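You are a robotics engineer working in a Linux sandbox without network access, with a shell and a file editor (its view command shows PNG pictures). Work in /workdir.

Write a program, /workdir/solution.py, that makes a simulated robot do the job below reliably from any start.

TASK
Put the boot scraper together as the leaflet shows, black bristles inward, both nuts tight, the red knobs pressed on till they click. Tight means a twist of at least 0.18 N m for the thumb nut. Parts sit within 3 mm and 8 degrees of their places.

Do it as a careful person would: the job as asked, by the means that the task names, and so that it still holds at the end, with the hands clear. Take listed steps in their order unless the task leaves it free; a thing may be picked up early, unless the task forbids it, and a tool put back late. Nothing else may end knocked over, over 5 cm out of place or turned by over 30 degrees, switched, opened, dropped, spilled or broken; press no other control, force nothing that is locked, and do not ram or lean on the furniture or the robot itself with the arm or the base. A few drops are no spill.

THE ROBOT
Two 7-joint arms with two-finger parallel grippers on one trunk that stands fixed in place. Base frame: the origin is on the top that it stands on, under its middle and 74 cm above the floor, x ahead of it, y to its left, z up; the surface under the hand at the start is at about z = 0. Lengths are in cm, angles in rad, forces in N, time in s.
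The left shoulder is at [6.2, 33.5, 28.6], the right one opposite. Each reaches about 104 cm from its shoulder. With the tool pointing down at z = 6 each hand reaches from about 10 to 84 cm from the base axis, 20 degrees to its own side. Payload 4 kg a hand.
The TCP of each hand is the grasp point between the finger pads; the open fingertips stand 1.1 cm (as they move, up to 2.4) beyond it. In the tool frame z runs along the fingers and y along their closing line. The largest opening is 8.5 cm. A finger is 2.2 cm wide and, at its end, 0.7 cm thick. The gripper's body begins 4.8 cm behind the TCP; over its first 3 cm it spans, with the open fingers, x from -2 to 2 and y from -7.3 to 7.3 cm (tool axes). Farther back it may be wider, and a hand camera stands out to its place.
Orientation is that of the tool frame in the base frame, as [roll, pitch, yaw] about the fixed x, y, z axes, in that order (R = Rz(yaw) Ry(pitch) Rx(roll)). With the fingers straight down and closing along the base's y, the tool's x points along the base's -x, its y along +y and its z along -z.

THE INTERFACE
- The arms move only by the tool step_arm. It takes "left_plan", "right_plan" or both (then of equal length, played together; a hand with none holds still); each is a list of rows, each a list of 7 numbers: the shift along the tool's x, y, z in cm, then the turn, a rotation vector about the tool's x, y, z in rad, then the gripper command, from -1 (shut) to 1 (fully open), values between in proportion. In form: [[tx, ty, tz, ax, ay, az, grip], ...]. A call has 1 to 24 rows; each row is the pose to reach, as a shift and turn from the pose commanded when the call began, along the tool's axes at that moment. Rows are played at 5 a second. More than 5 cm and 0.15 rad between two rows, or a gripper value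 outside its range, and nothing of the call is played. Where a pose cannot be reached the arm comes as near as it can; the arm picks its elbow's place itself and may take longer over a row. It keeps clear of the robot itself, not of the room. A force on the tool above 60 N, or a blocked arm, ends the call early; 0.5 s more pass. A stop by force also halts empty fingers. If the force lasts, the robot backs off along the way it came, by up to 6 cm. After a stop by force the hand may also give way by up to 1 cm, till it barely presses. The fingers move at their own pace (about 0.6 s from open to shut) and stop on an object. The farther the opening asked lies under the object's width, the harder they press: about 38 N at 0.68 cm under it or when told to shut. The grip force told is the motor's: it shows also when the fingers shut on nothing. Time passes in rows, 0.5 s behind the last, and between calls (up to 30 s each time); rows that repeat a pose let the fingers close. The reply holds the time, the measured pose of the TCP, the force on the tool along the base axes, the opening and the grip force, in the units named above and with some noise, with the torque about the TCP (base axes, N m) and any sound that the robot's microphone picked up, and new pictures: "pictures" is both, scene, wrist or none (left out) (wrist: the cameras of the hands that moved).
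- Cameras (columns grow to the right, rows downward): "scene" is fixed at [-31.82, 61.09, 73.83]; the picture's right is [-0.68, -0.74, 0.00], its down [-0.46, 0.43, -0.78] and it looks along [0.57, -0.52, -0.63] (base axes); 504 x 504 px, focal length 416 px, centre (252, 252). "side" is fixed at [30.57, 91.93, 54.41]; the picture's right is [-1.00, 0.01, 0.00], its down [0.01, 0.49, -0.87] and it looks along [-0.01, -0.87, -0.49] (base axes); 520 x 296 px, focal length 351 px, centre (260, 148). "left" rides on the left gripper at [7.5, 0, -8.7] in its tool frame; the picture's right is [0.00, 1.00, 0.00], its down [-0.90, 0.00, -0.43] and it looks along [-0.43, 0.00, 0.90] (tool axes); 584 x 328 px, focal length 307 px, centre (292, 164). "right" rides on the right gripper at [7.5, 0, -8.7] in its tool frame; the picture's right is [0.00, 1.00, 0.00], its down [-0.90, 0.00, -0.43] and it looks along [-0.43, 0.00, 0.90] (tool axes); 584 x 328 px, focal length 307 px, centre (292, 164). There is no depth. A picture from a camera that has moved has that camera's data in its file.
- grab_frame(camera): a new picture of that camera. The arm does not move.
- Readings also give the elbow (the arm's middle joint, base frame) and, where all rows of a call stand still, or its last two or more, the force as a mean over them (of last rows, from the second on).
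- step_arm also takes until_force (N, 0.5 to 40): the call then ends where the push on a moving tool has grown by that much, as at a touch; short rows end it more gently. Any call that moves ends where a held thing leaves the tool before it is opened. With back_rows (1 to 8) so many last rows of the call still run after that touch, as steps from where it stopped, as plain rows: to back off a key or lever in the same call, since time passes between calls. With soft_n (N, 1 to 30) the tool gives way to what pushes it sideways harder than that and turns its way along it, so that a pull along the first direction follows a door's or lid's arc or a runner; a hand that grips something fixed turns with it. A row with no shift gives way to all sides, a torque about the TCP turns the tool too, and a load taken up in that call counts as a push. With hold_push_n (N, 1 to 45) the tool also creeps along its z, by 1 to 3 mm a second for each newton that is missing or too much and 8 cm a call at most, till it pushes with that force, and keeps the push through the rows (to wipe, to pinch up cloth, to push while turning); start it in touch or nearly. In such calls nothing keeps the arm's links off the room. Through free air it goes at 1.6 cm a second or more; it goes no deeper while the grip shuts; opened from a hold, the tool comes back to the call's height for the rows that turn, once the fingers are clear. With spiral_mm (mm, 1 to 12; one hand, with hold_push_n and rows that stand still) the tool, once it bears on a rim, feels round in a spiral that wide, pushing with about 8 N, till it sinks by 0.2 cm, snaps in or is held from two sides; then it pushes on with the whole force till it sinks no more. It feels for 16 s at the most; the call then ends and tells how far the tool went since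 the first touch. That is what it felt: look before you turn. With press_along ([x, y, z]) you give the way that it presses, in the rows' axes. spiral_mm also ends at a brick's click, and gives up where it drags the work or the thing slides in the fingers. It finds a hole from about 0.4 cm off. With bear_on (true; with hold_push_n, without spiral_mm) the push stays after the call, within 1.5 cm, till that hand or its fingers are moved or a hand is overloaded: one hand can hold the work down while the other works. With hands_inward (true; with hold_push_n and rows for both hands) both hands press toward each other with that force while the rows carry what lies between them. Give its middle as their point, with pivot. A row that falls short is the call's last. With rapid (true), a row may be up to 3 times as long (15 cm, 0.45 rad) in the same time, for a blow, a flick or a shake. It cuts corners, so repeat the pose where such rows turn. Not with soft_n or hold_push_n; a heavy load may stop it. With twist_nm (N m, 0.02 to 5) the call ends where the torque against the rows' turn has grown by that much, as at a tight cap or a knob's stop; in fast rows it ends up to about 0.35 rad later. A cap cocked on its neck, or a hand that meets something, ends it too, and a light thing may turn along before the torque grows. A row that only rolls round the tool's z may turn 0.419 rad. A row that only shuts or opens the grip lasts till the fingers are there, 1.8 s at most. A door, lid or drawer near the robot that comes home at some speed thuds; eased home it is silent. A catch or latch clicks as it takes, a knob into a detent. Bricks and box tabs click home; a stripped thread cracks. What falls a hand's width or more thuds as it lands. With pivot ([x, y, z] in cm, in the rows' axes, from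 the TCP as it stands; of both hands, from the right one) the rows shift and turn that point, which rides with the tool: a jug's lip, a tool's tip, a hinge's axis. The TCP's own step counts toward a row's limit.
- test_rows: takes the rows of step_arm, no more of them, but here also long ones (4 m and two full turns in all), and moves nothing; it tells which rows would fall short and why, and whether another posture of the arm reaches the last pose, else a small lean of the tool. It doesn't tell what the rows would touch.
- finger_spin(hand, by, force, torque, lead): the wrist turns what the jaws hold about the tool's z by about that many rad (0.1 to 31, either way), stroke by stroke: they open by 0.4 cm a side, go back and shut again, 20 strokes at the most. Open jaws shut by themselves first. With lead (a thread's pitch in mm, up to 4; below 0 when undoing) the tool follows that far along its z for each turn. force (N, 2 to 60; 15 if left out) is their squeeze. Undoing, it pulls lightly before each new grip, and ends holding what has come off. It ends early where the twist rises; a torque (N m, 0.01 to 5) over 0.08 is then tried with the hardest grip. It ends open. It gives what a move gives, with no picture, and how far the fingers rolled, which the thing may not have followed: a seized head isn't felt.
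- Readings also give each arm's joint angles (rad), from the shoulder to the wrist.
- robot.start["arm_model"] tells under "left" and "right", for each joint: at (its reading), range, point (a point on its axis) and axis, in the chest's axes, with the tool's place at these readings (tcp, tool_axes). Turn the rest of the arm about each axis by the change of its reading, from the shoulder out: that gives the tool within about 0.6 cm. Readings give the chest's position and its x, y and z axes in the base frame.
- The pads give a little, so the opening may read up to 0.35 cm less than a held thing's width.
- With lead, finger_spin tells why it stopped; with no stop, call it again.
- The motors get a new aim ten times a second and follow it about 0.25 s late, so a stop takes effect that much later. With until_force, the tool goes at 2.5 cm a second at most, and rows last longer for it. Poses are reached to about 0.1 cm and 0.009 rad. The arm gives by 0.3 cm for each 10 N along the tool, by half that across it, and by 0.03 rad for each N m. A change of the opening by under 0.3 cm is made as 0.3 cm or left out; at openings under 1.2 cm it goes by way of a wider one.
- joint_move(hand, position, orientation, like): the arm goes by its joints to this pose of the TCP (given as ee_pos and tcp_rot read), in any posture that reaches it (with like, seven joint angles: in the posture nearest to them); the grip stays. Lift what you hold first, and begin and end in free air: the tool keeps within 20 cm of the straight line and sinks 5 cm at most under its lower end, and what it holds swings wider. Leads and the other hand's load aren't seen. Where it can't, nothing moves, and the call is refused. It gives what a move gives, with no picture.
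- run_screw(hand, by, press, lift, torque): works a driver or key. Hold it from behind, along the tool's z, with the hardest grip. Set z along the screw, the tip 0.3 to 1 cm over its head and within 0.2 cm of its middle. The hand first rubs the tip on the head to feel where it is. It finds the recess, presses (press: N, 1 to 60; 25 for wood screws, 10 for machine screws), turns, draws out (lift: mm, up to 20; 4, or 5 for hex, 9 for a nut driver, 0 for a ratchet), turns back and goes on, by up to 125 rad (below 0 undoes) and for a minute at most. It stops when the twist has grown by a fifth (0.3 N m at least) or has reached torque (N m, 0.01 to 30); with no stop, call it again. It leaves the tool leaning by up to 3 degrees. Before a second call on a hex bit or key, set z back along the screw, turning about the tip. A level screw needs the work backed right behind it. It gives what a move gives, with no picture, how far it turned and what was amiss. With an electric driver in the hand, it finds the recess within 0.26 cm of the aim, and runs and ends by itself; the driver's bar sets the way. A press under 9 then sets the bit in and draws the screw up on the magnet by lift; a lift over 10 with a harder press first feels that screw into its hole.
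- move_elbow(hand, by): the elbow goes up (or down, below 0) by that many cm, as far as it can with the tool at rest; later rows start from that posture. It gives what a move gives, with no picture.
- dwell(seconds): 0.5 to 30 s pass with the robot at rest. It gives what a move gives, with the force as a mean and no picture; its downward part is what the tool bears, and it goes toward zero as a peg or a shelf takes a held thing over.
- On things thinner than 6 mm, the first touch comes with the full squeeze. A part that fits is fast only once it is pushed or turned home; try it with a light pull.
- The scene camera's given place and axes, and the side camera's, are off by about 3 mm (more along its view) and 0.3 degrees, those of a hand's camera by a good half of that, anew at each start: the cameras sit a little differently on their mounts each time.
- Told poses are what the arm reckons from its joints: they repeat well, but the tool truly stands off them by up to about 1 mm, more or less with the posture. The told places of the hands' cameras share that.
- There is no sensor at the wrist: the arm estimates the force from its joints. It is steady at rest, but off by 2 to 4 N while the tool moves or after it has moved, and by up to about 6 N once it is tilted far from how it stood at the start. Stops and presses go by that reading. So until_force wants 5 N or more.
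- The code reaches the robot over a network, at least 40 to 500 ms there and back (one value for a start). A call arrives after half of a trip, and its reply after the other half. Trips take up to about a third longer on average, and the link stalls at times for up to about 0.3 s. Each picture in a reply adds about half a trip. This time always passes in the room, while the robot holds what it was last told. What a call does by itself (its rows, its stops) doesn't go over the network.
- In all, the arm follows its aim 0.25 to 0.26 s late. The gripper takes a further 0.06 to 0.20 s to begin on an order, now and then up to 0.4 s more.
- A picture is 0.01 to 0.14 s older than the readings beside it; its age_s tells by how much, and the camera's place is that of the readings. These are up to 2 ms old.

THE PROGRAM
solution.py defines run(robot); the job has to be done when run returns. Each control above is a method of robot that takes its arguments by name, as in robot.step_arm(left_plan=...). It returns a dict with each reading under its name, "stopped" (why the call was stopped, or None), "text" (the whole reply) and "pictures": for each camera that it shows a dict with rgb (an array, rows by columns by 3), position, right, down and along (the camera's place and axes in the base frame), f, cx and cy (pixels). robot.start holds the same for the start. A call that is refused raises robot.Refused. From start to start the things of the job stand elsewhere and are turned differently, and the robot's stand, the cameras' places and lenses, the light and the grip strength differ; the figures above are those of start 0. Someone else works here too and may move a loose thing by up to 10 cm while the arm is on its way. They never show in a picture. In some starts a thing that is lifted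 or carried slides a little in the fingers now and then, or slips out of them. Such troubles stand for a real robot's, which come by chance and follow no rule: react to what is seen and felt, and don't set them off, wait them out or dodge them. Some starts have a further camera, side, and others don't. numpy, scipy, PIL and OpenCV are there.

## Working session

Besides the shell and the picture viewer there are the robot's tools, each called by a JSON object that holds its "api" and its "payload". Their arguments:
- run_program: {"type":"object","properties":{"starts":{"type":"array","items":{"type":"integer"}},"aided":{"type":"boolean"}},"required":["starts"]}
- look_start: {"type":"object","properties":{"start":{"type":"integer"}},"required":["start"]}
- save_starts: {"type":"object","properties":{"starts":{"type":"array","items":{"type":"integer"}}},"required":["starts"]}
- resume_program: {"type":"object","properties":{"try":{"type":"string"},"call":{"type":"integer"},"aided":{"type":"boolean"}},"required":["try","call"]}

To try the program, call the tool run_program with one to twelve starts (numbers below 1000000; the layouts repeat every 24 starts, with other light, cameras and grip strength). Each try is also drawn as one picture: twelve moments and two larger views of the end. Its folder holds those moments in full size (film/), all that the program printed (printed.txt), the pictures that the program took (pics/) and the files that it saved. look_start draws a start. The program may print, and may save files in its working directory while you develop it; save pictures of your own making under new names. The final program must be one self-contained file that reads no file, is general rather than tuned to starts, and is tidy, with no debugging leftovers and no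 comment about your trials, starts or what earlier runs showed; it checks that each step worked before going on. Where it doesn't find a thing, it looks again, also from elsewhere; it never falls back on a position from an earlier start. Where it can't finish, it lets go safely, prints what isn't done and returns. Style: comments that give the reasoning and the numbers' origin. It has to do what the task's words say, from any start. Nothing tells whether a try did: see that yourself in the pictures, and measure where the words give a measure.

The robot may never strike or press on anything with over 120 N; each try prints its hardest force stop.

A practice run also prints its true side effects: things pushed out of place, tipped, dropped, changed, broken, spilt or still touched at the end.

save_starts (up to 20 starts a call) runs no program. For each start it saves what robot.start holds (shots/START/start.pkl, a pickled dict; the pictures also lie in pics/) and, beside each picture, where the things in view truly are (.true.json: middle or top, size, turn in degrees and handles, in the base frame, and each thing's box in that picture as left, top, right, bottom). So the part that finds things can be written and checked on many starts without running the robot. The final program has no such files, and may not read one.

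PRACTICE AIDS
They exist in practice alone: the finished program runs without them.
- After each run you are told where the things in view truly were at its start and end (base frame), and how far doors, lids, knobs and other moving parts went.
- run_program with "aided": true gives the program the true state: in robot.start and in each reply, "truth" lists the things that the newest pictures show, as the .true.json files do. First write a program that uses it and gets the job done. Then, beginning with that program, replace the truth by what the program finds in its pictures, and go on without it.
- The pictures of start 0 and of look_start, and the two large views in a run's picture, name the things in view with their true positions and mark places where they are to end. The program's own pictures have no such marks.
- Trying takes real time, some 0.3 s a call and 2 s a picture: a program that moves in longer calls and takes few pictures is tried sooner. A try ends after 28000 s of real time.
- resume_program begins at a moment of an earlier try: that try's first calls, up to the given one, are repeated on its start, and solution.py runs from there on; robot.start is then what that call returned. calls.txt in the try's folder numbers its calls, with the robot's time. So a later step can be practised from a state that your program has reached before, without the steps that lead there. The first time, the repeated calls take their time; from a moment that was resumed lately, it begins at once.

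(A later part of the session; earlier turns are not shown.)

View /workdir/tmp/a.png

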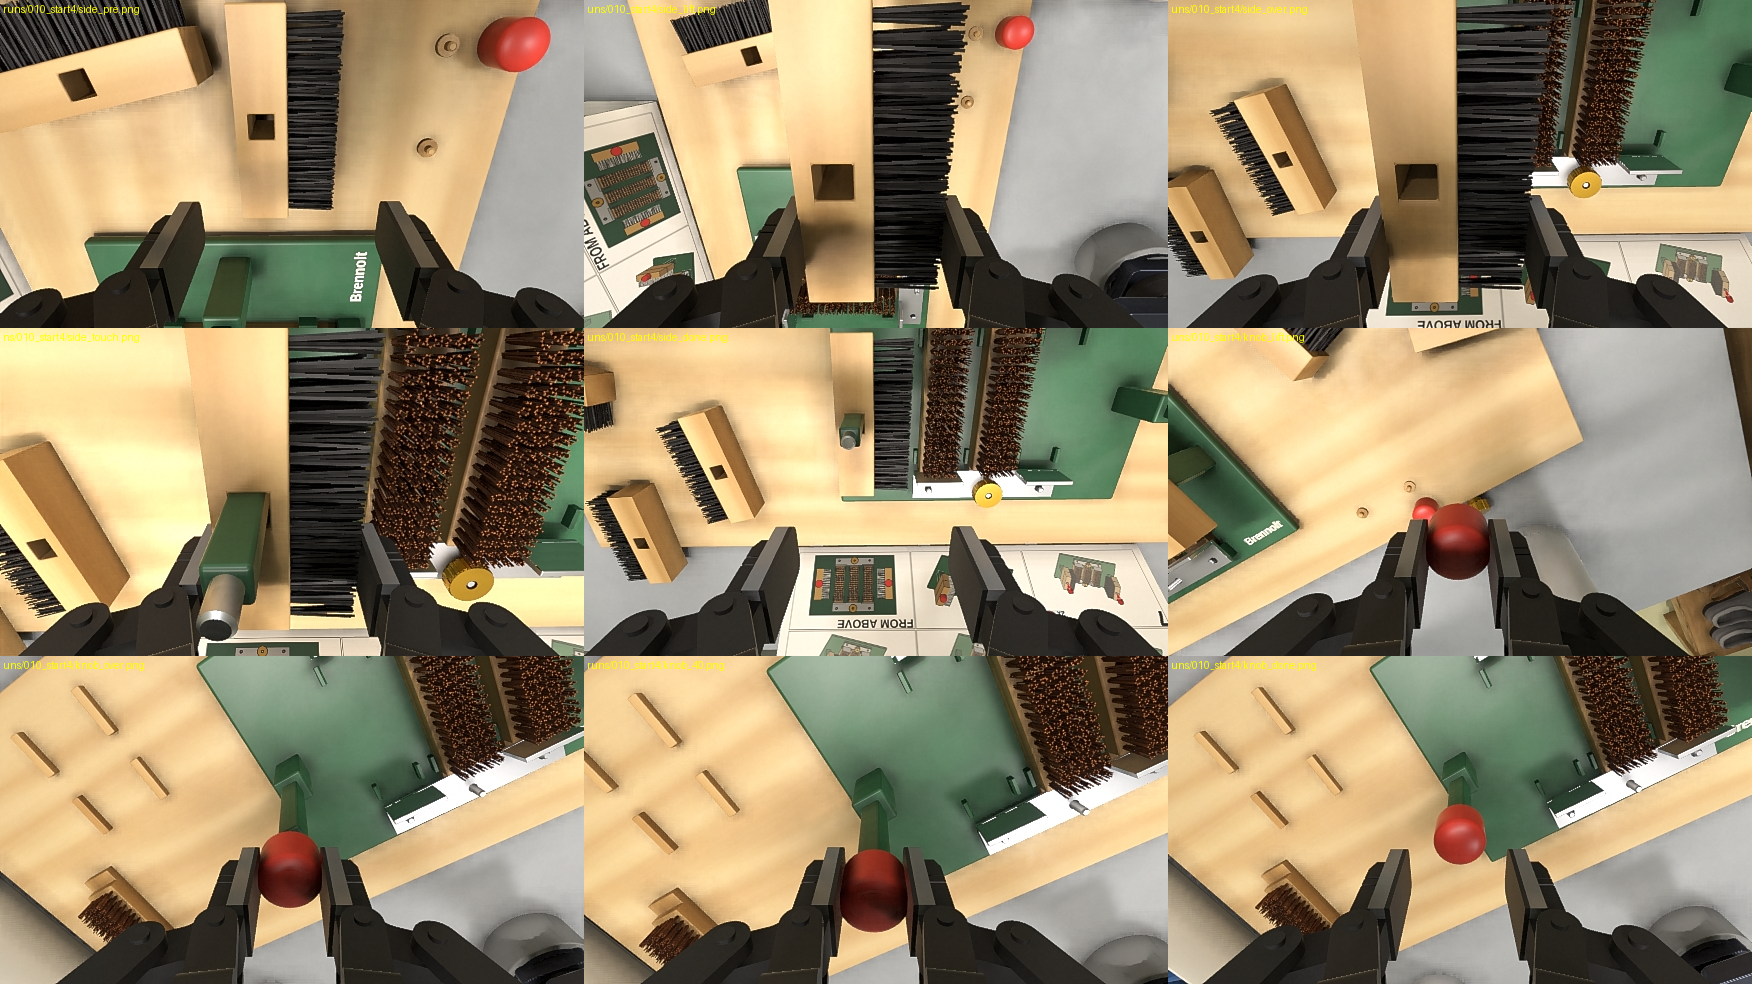

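```bash
cd /workdir; ls; cat dev/xlib.py
```

```text
dev
pics
runs
shots
solution.py
start0
tmp
import numpy as np, json, pickle, time
from scipy.spatial.transform import Rotation as Rot
from PIL import Image
np.set_printoptions(precision=3,suppress=True,linewidth=200)
def rpy(r): return Rot.from_euler('xyz',r).as_matrix()
def torpy(R): return Rot.from_matrix(R).as_euler('xyz').tolist()
def rv(v): return Rot.from_rotvec(v).as_matrix()
def logR(R): return Rot.from_matrix(R).as_rotvec()
def Rz(a): return rv([0,0,a])
def Ry(a): return rv([0,a,0])
def Rx(a): return rv([a,0,0])
DOWN=np.diag([-1.,1,-1])
D=np.pi/180
CAMP=np.array([7.5,0,-8.7]); CAMR=np.array([[0,1,0],[-0.902,0,-0.432],[-0.432,0,0.902]]).T
class X:
    def __init__(s,robot):
        s.r=robot; s.last=robot.start; s.g={'left':1.,'right':1.}; s.n=0
        for h in s.g: s.g[h]=float(np.clip(s.last[h+'_finger_gap']/8.5*2-1,-1,1))
        s.cmd={h:s.pose(h) for h in s.g}
    def pose(s,h): return np.array(s.last[h+'_ee_pos'],float),rpy(s.last[h+'_tcp_rot'])
    def F(s,h): return np.array(s.last[h+'_ft_force'])
    def show(s,h,tag=''):
        L=s.last
        print(tag,'t=%.1f'%L['time'],h,L[h+'_ee_pos'],L[h+'_tcp_rot'],'F',L[h+'_ft_force'],'M',L[h+'_moment'],'gap',L[h+'_finger_gap'],L[h+'_finger_force'],'stop',(L['stopped'] or '')[:60])
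    def rows(s,h,p,R,g=None,step=4.0,turn=0.14,frm=None):
        p0,R0=frm or s.pose(h)
        d=R0.T@(np.array(p,float)-p0); w=logR(R0.T@R)
        n=max(1,int(np.ceil(max(np.linalg.norm(d)/step,np.linalg.norm(w)/turn))))
        return d,w,n
    def move(s,h,p,R=None,g=None,step=4.0,turn=0.14,hold=0,**kw):
        if g is not None: s.g[h]=g
        if R is None: R=s.pose(h)[1]
        while True:
            d,w,n=s.rows(h,p,R,g,step,turn)
            m=min(n,24-hold)
            rows=[[*(d*k/n),*(w*k/n),s.g[h]] for k in range(1,m+1)]
            if m==n: rows+=[rows[-1]]*hold
            s.last=s.r.step_arm(**{h+'_plan':[[float(x) for x in r] for r in rows]},**kw)
            if m==n or s.last['stopped']: return s.last
    def grip(s,h,gap,n=4):
        s.g[h]=float(np.clip(gap/8.5*2-1,-1,1))
        s.last=s.r.step_arm(**{h+'_plan':[[0,0,0,0,0,0,s.g[h]]]*n}); return s.last
    def jmove(s,h,p,R,**kw):
        s.last=s.r.joint_move(hand=h,position=[float(x) for x in p],orientation=torpy(R),**kw); return s.last
    def snap(s,cam,name=None):
        r=s.r.grab_frame(camera=cam); P=r['pictures'][cam]
        s.n+=1; name=name or 'p%03d'%s.n
        pickle.dump({**P,'truth':r.get('truth'),'read':{k:v for k,v in s.last.items() if k not in('pictures','truth')}},open(name+'.pkl','wb'))
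        Image.fromarray(P['rgb']).save(name+'.png')
        return P
    def camto(s,h,target,dist,R,**kw):
        # tool pose R with the hand camera's axis on target
        c=np.array(target,float)-R@CAMR[:,2]*dist
        return s.move(h,c-R@CAMP,R,**kw)
SG={'left':np.array([-1,1,1,1,1,1,1]),'right':np.array([1,1,-1,1,-1,1,-1])}
SH={'left':np.array([6,33,28.58]),'right':np.array([6,-33,28.58])}
LIM=np.array([3.054,2.199,3.054,2.53,3.054,2.042,3.054])
def zyz(M):
    b=np.arccos(np.clip(M[2,2],-1,1)); a=np.arctan2(M[1,2],M[0,2]); c=np.arctan2(M[2,1],-M[2,0])
    w=lambda t:(t+np.pi)%(2*np.pi)-np.pi
    return [(a,b,c),(w(a+np.pi),-b,w(c+np.pi))]
def ik(h,p,R):
    L1,L2,L3=42.08,31.43,30.95
    v=np.array(p)-R[:,2]*L3-SH[h]; d=np.linalg.norm(v); u=v/d
    c=(d*d+L1*L1-L2*L2)/(2*d*L1)
    if abs(c)>1: return None
    up=np.array([0,0,1.])-u*u[2]; up/=np.linalg.norm(up); best=None
    for psi in np.arange(-1,1.01,0.1):
        z=u*c+np.sqrt(1-c*c)*(rv(u*psi)@up); f=(v-z*L1)/L2; y=np.cross(z,f); q4=np.arcsin(min(1,np.linalg.norm(y))); q4=np.arccos(z@f); y/=np.linalg.norm(y)
        A=np.stack([np.cross(y,z),y,z],1)
        for a in zyz(A):
            for b in zyz((A@Ry(q4)).T@R@np.diag([-1,-1,1])):
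                q=np.array([*a,q4,*b])*SG[h]
                cost=psi**2+np.sum(np.maximum(0,np.abs(q)-LIM+0.6)[[0,1,2,4,5,6]]**2)*4+0.3*abs(q[2])+0.3*abs(q[4])
                if np.all(np.abs(q)<LIM) and(best is None or cost<best[0]): best=(cost,q)
def tip(g): return 1.08+.95*(np.sqrt(5.715**2-(g/2-.49)**2)-4.3)
def T(yaw,pitch=0): return Rz(yaw*D)@Ry(pitch*D)@DOWN
def goto(x,h,p,R,z=28):
    p0,_=x.pose(h)
    if p0[2]<z-1: x.move(h,[p0[0],p0[1],z])
    q=ik(h,[p[0],p[1],z],R); print('ik',q)
    x.jmove(h,[p[0],p[1],z],R,like=[float(a) for a in q]); print(' got',x.last[h+'_joint angles'],x.last['stopped'],x.last['time'])
    x.move(h,p,R)
def fine(x,h,p,R,n=2):
    for i in range(n):
        x.move(h,p,R,hold=1); a,b=x.pose(h); print('  fine err',a-p,logR(b@R.T))
def down(x,h,d,f=6,step=0.3,**kw):
    p,R=x.pose(h); x.move(h,p-[0,0,d],R,step=step,until_force=f,**kw); x.show(h,' down')
def extra(x):
    print('   TEXT',[l for l in x.last['text'].split('\n') if not l.startswith(('left_','right_','chest','time')) and 'joints allow' not in l])
def things(x,name):
    print('   truth',[(t['centre'],t['yaw'],t['tilt']) for t in x.last.get('truth',[]) if t['name']==name])
```

```bash
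cd /workdir; cat dev/viz.py; cat dev/dimfit.py; cat dev/fit_base.py; ls shots/0 shots/0/pics; cat shots/0/pics/*scene.true.json | head -100
```

```text
import numpy as np, pickle, cv2
from PIL import Image, ImageDraw
def load(f): return dict(pickle.load(open(f,'rb')),name=f.split('/')[-1][:-4])
def proj(P,X):
    d=np.asarray(X,float)-P['position']; z=d@P['along']
    a,b=(d@P['right'])/z,(d@P['down'])/z; k=1+P.get('k1',0)*np.minimum(a*a+b*b,2)
    return np.stack([P['cx']+P['f']*a*k, P['cy']+P['f']*b*k],-1)
def back(P,uv,z):
    uv=np.asarray(uv,float)
    r=P['along']+((uv[...,0]-P['cx'])/P['f'])[...,None]*P['right']+((uv[...,1]-P['cy'])/P['f'])[...,None]*P['down']
    t=(z-P['position'][2])/r[...,2]
    return P['position']+r*t[...,None]
def rect(P,o,a,b,ra,rb,s=60,grid=1.0,gain=1.0):
    """plane o + i*a + j*b"""
    o,a,b=[np.array(v,float) for v in (o,a,b)]
    A=np.arange(ra[0],ra[1],1/s); B=np.arange(rb[0],rb[1],1/s)
    X=o+A[None,:,None]*a+B[:,None,None]*b
    uv=(proj(P,X)-0.5).astype(np.float32)
    im=cv2.remap(P['rgb'],uv[...,0],uv[...,1],cv2.INTER_CUBIC)
    im=np.clip(im.astype(float)*gain,0,255).astype(np.uint8)
    I=Image.fromarray(im); d=ImageDraw.Draw(I)
    for g in np.arange(np.ceil(ra[0]/grid)*grid,ra[1],grid):
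        x=(g-ra[0])*s; d.text((x+2,0),'%g'%g,fill=(0,255,255))
        for h in np.arange(np.ceil(rb[0]/grid)*grid,rb[1],grid):
            y=(h-rb[0])*s; d.line([x-3,y,x+3,y],fill=(0,255,255)); d.line([x,y-3,x,y+3],fill=(0,255,255))
    for h in np.arange(np.ceil(rb[0]/grid)*grid,rb[1],grid): d.text((0,(h-rb[0])*s+2),'%g'%h,fill=(0,255,255))
    return I
def stack(ims,out,cols=1):
    rows=[ims[i:i+cols] for i in range(0,len(ims),cols)]
    W=max(sum(i.width for i in r) for r in rows); H=sum(max(i.height for i in r) for r in rows)
    M=Image.new('RGB',(W,H)); y=0
    for r in rows:
        x=0
        for i in r: M.paste(i,(x,y)); x+=i.width
        y+=max(i.height for i in r)
    M.save(out)
import numpy as np, cv2
from viz import *
from scipy.spatial.transform import Rotation as Rot
from scipy.ndimage import map_coordinates
def rv(v): return Rot.from_rotvec(v).as_matrix()
class M:
    def __init__(s): s.X=[];s.T=[];s.N1=[];s.N2=[];s.solids=[];s.cyl=[]
    def line(s,a,b,n1,n2,n):
        a,b=np.array(a,float),np.array(b,float)
        for t in np.linspace(0.12,0.88,n):
            s.X.append(a+(b-a)*t);s.T.append((b-a)/np.linalg.norm(b-a));s.N1.append(n1);s.N2.append(n2)
    def box(s,lo,hi,n=(4,4,3),skip=()):
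        lo,hi=np.minimum(lo,hi),np.maximum(lo,hi); E=np.eye(3); s.solids.append((lo,hi))
        for k in range(3):
            i,j=(k+1)%3,(k+2)%3
            for si in(0,1):
                for sj in(0,1):
                    if any((i,si)==q or (j,sj)==q for q in skip): continue
                    a=lo.copy().astype(float);a[i]=(lo,hi)[si][i];a[j]=(lo,hi)[sj][j];b=a.copy();b[k]=hi[k]
                    if n[k]: s.line(a,b,E[i]*(2*si-1),E[j]*(2*sj-1),n[k])
    def ring(s,c,r,up=1,n=12,hole=False):
        for a in np.arange(n)*2*np.pi/n:
            e=np.array([np.cos(a),np.sin(a),0]); s.X.append(np.array(c)+r*e); s.T.append([-e[1],e[0],0]); s.N1.append([0,0,up]); s.N2.append([0,0,up] if hole else e)
    def cylinder(s,c,r,z0,z1,n=4): s.cyl.append((np.array(c,float),r,z0,z1,n))
    def view(s,C):
        X,T,N1,N2=[list(a) for a in(s.X,s.T,s.N1,s.N2)]
        for c,r,z0,z1,n in s.cyl:
            d=C[:2]-c; L=np.linalg.norm(d); a=np.arctan2(d[1],d[0]); b=np.arccos(min(1,r/L))
            for sg in(1,-1):
                for z in np.linspace(z0,z1,n+2)[1:-1]:
                    p=np.array([*(c+r*np.array([np.cos(a+sg*b),np.sin(a+sg*b)])),z]); X.append(p);T.append([0,0,1]);v=(C-p) if L>2*r else (p-C);N1.append(v);N2.append(v)
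        return [np.array(a,float) for a in(X,T,N1,N2)]
    def visible(s,C):
        X,T,N1,N2=s.view(C); V=C-X; V/=np.linalg.norm(V,axis=1)[:,None]
        ok=((V*N1).sum(1)>0.1)|((V*N2).sum(1)>0.1)
        for lo,hi in s.solids:
            with np.errstate(all='ignore'):
                a=(lo+0.02-X)/V;b=(hi-0.02-X)/V
            t0=np.minimum(a,b).max(1);t1=np.maximum(a,b).min(1)
            ok&=~((t1>t0)&(t1>0.03))
        return ok
def cam(P,e):
    Rc=np.stack([P['right'],P['down'],P['along']],1)
    R2=Rc@rv(e[3:6]); return dict(P,position=P['position']+Rc@e[:3],right=R2[:,0],down=R2[:,1],along=R2[:,2])
FM=np.zeros((328,584),np.uint8)
cv2.fillPoly(FM,[np.array([[0,290],[90,280],[120,230],[152,203],[186,203],[196,245],[165,328],[0,328]]),np.array([[584,290],[500,280],[470,230],[435,203],[398,203],[394,245],[420,328],[584,328]])],1)
def fit(objs,par,free,sig,ranges=(7,5,4,3,2.5,2,2,2),out=None):
    """objs: list of (builder(par)->(M,R,p), [pics]); par: dict"""
    def geo(par):
        e=np.array([par['e%d'%i] for i in range(6)]); res=[]
        for b,pics in objs:
            m,R,p=b(par)
            for P in pics:
                Q=cam(P,e); Q['f']=P['f']*(1+par.get('df',0)); Q['k1']=par.get('k1',0); nm=P.get('name'); Q['position']=Q['position']+np.array([par.get('%s_%d'%(nm,i),0) for i in range(3)]); C=R.T@(Q['position']-p); X,T,_,_=m.view(C)
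                res.append((Q,proj(Q,X@R.T+p),proj(Q,(X+0.01*T)@R.T+p),m,C))
        return res
    par=dict(par); p0=dict(par)
    for rng in ranges:
        G=geo(par); obs=[]
        for Q,uv,uv2,m,C in G:
            ok=m.visible(C)&(uv[:,0]>8)&(uv[:,0]<576)&(uv[:,1]>8)&(uv[:,1]<320)
            ok[ok]&=FM[uv[ok,1].astype(int),uv[ok,0].astype(int)]==0
            t=uv2-uv;t/=np.linalg.norm(t,axis=1)[:,None]+1e-12;n=t[:,::-1]*[1,-1]
            S=np.arange(-rng-0.5,rng+0.51,0.25); im=np.sqrt(Q['rgb'].astype(float)+10)
            pr=0
            for k in(-1.5,0,1.5):
                pts=uv[:,None]+S[None,:,None]*n[:,None]+k*t[:,None]-0.5
                pr=pr+np.stack([map_coordinates(cv2.GaussianBlur(im[...,c],(0,0),0.6),[pts[...,1],pts[...,0]],order=3,mode='nearest') for c in range(3)],-1)/3
            g=np.linalg.norm(pr[:,4:]-pr[:,:-4],axis=-1); S=S[2:-2]
            k=(g*np.exp(-0.5*(S/rng)**2)).argmax(1); gm=g[np.arange(len(k)),k]
            ok&=(k>0)&(k<len(S)-1)&(gm>0.45)
            obs.append((ok,n,uv+n*S[k][:,None],np.minimum(gm,2)/2))
        def res(par): return np.concatenate([(((g[1]-o[2])*o[1]).sum(1))[o[0]] for g,o in zip(geo(par),obs)])
        w0=np.concatenate([o[3][o[0]] for o in obs])
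        r=res(par); J=np.stack([(res(dict(par,**{k:par[k]+1e-3}))-r)/1e-3 for k in free],1); dx=np.zeros(len(free))
        pri=np.array([1/sig.get(k,0.5) for k in free]); off=np.array([par[k]-p0[k] for k in free])
        for it in range(6):
            rr=r+J@dx; w=w0/(1+(rr/(rng/3))**2)/0.5**2
            H=J.T@(J*w[:,None])+np.diag(pri**2); dx=-np.linalg.solve(H,J.T@(w*r)+pri**2*off)
        for k,d in zip(free,dx): par[k]+=d
    sd=np.sqrt(np.diag(np.linalg.inv(H)))
    print('rms',np.sqrt(np.mean(rr**2)),len(rr)); print(' '.join('%s=%.3f(%.3f)'%(k,par[k],s) for k,s in zip(free,sd)))
    ims=[]
    for (Q,uv,_,m,C),o in zip(geo(par),obs):
        s=3; I=Image.fromarray(Q['rgb']).resize((584*s,328*s),Image.BICUBIC); d=ImageDraw.Draw(I); v=m.visible(C)
        for p,k in zip(uv[v]*s,o[0][v]): d.ellipse([p[0]-1.5,p[1]-1.5,p[0]+1.5,p[1]+1.5],fill=(255,0,255) if k else (0,200,255))
        u=uv[v]; lo=np.clip(u.min(0)-12,0,[584,328]);hi=np.clip(u.max(0)+12,0,[584,328])
        ims.append(I.crop((*(lo*s).astype(int),*(hi*s).astype(int))))
    return par,ims
from dimfit import *
d='/workdir/runs/004_start22/'
def base(q):
    m=M()
    m.box(np.array([-q['bx'],-q['by'],1.2]),np.array([q['bx'],q['by'],q['bz']]),(14,20,0),skip=[(2,0)])
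    for s in(1,-1):
        m.box(np.array([s*q['l0'],-q['ly'],q['bz']]),np.array([s*q['l1'],q['ly'],q['lz']]),(3,14,2))
        for y in(-1,1):
            m.cylinder([s*q['px'],y*q['py']],q['pr'],q['lz'],q['pz']-0.15,2); m.ring([s*q['px'],y*q['py'],q['pz']],q['pt'],n=8,hole=True)
        m.cylinder([s*q['px'],0],q['sr'],q['lz'],q['sz']-0.1,5); m.ring([s*q['px'],0,q['sz']],q['st'],n=8,hole=True)
        for c in(-1,0,1):
            for y in(-1,1): m.box(np.array([s*q['r0'],c*q['pitch']+y*q['ri'],q['bz']]),np.array([s*q['r1'],c*q['pitch']+y*q['ro'],q['rz']]),(3,1,1))
        Y=s*q['Y']
        m.box(np.array([-q['dx'],Y-q['dy'],q['bz']]),np.array([q['dx'],Y+q['dy'],q['dz']]),(3,3,6))
        m.box(np.array([-q['w'],Y-q['w'],q['dz']]),np.array([q['w'],Y+q['w'],q['wz']]),(2,2,10))
        m.cylinder([0,Y],q['tr'],q['wz'],q['tz']-0.15,3); m.ring([0,Y,q['tz']],q['tt'],n=10,hole=True)
    return m,np.eye(3),np.array([34,1,0.])
par=dict(bz=2.4,bx=10.5,by=14.5,l0=7.55,l1=9.25,ly=7.0,lz=3.3,px=8.4,py=5.5,pr=.3,pz=4.1,pt=.22,sr=.3,sz=5.2,st=.2,r0=4.5,r1=5.9,pitch=5,ri=1.7,ro=2.0,rz=2.9,Y=12.2,dx=1.1,dy=1.1,dz=7.3,w=.6,wz=14.3,tr=.4,tz=15.4,tt=.3,**{'e%d'%i:0. for i in range(6)})
par['e0']=-0.19;par['e1']=-0.1;par['e2']=0.2
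pics=[load(d+n+'.pkl') for n in 'ledge_far_top ledge_far_obl ledge_near_top ledge_near_obl post_l post_l_tip post_l_top bar_top side_top side_obl sole_a'.split()]
sig={'e0':.2,'e1':.2,'e2':.2,'e3':.004,'e4':.004,'e5':.004}
par,ims=fit([(base,pics)],par,['e%d'%i for i in range(6)],sig,ranges=(6,4,3))
par,ims=fit([(base,pics)],par,list(par),sig,ranges=(4,3))
par.update(df=0,k1=0); sig.update(df=0.02,k1=0.05)
for P in pics:
    for i in range(3): par['%s_%d'%(P['name'],i)]=0; sig['%s_%d'%(P['name'],i)]=0.03
par,ims=fit([(base,pics)],par,list(par),sig,ranges=(3,2.5,2,2,1.5))
stack([ims[1].resize((ims[1].width*2//3,ims[1].height*2//3)),ims[6]],'/workdir/tmp/a.png')
import json; json.dump(par,open('/workdir/tmp/basepar.json','w'))
shots/0:
pics
start.pkl

shots/0/pics:
000_left.json
000_left.png
000_left.true.json
000_right.json
000_right.png
000_right.true.json
000_scene.json
000_scene.png
000_scene.true.json
000_side.json
000_side.png
000_side.true.json
{"time_s": 0.0, "things": [{"name": "sole brush", "centre": [29.5, 38.4, 3.4], "size": [3.2, 14.9, 4.4], "yaw": 104.0, "tilt": 0, "foot_top_z": [1.2, 5.6], "box": [110, 305, 168, 353]}, {"name": "sole brush", "centre": [13.7, 33.9, 1.6], "size": [3.2, 14.9, 4.4], "yaw": -174.0, "tilt": 92, "foot_top_z": [-0.1, 3.3], "box": [162, 349, 200, 393]}, {"name": "sole brush", "centre": [27.0, 46.0, 3.4], "size": [3.2, 14.9, 4.4], "yaw": -90.0, "tilt": 0, "foot_top_z": [1.2, 5.6], "box": [89, 327, 138, 386]}, {"name": "clamp bar", "centre": [40.0, 38.0, 3.5], "size": [14.0, 2.9, 3.0], "yaw": -90.0, "tilt": 0, "foot_top_z": [2.0, 5.0], "box": [83, 279, 146, 323]}, {"name": "clamp bar", "centre": [45.5, 38.0, 3.5], "size": [14.0, 2.9, 3.0], "yaw": 90.0, "tilt": 0, "foot_top_z": [2.0, 5.0], "box": [75, 272, 133, 310]}, {"name": "side brush",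 "centre": [31.1, -15.2, 2.9], "size": [5.2, 11.0, 3.4], "yaw": -39.0, "tilt": 0, "foot_top_z": [1.2, 4.6], "box": [278, 219, 318, 239]}, {"name": "side brush", "centre": [32.0, -31.8, 2.9], "size": [5.2, 11.0, 3.4], "yaw": 157.0, "tilt": 0, "foot_top_z": [1.2, 4.6], "box": [311, 195, 350, 218]}, {"name": "side brush", "centre": [41.7, -12.5, 2.9], "size": [5.2, 11.0, 3.4], "yaw": 180.0, "tilt": 0, "foot_top_z": [1.2, 4.6], "box": [246, 202, 283, 231]}, {"name": "side brush", "centre": [44.4, -25.9, 2.9], "size": [5.2, 11.0, 3.4], "yaw": -142.0, "tilt": 0, "foot_top_z": [1.2, 4.6], "box": [279, 184, 299, 211]}, {"name": "thumb nut", "centre": [12.5, -7.6, 0.8], "size": [2.7, 2.6, 1.6], "yaw": 113.0, "tilt": 0, "foot_top_z": [0.0, 1.6]}, {"name": "red knob", "centre": [15.6, -21.9, 1.1], "size": [2.6, 2.6, 2.1], "yaw": -69.0, "tilt": 0, "foot_top_z": [0.0, 2.1], "box": [349, 244, 359, 255]}, {"name": "thumb nut", "centre": [12.2, -26.9, 0.8], "size": [2.7, 2.6, 1.6], "yaw": -121.0, "tilt": 0, "foot_top_z": [0.0, 1.6], "box": [369, 243, 379, 252]}, {"name": "red knob", "centre": [13.9, -12.6, 1.1], "size": [2.6, 2.6, 2.1], "yaw": 131.0, "tilt": 0, "foot_top_z": [0.0, 2.1], "box": [333, 261, 343, 271]}, {"name": "boot scraper leaflet", "centre": [61.3, 11.0, 13.3], "size": [42.0, 19.3, 26.5], "yaw": -90.0, "tilt": 0, "foot_top_z": [0.0, 26.5], "box": [65, 137, 237, 273]}, {"name": "blue football shirt", "centre": [31.6, 65.0, 4.2], "corners": [[21.6, 71.2, 1.7], [26.0, 57.0, 1.1], [42.5, 58.0, 1.2], [37.7, 71.2, 1.6]], "top_z": 13.1, "own_corners": [[25.2, 65.7, 0.6], [33.1, 67.4, 0.5], [34.4, 57.6, 3.0], [26.1, 70.1, 0.5]], "lies_open": 0.15, "neck": [40.9, 59.0, 0.6], "box": [0, 343, 64, 445]}, {"name": "small laundry basket", "centre": [31.5, 64.5, 4.3], "size": [16.0, 27.0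, 8.5], "yaw": -90.0, "tilt": 0, "foot_top_z": [0.0, 8.5], "box": [0, 316, 82, 479]}]}
```

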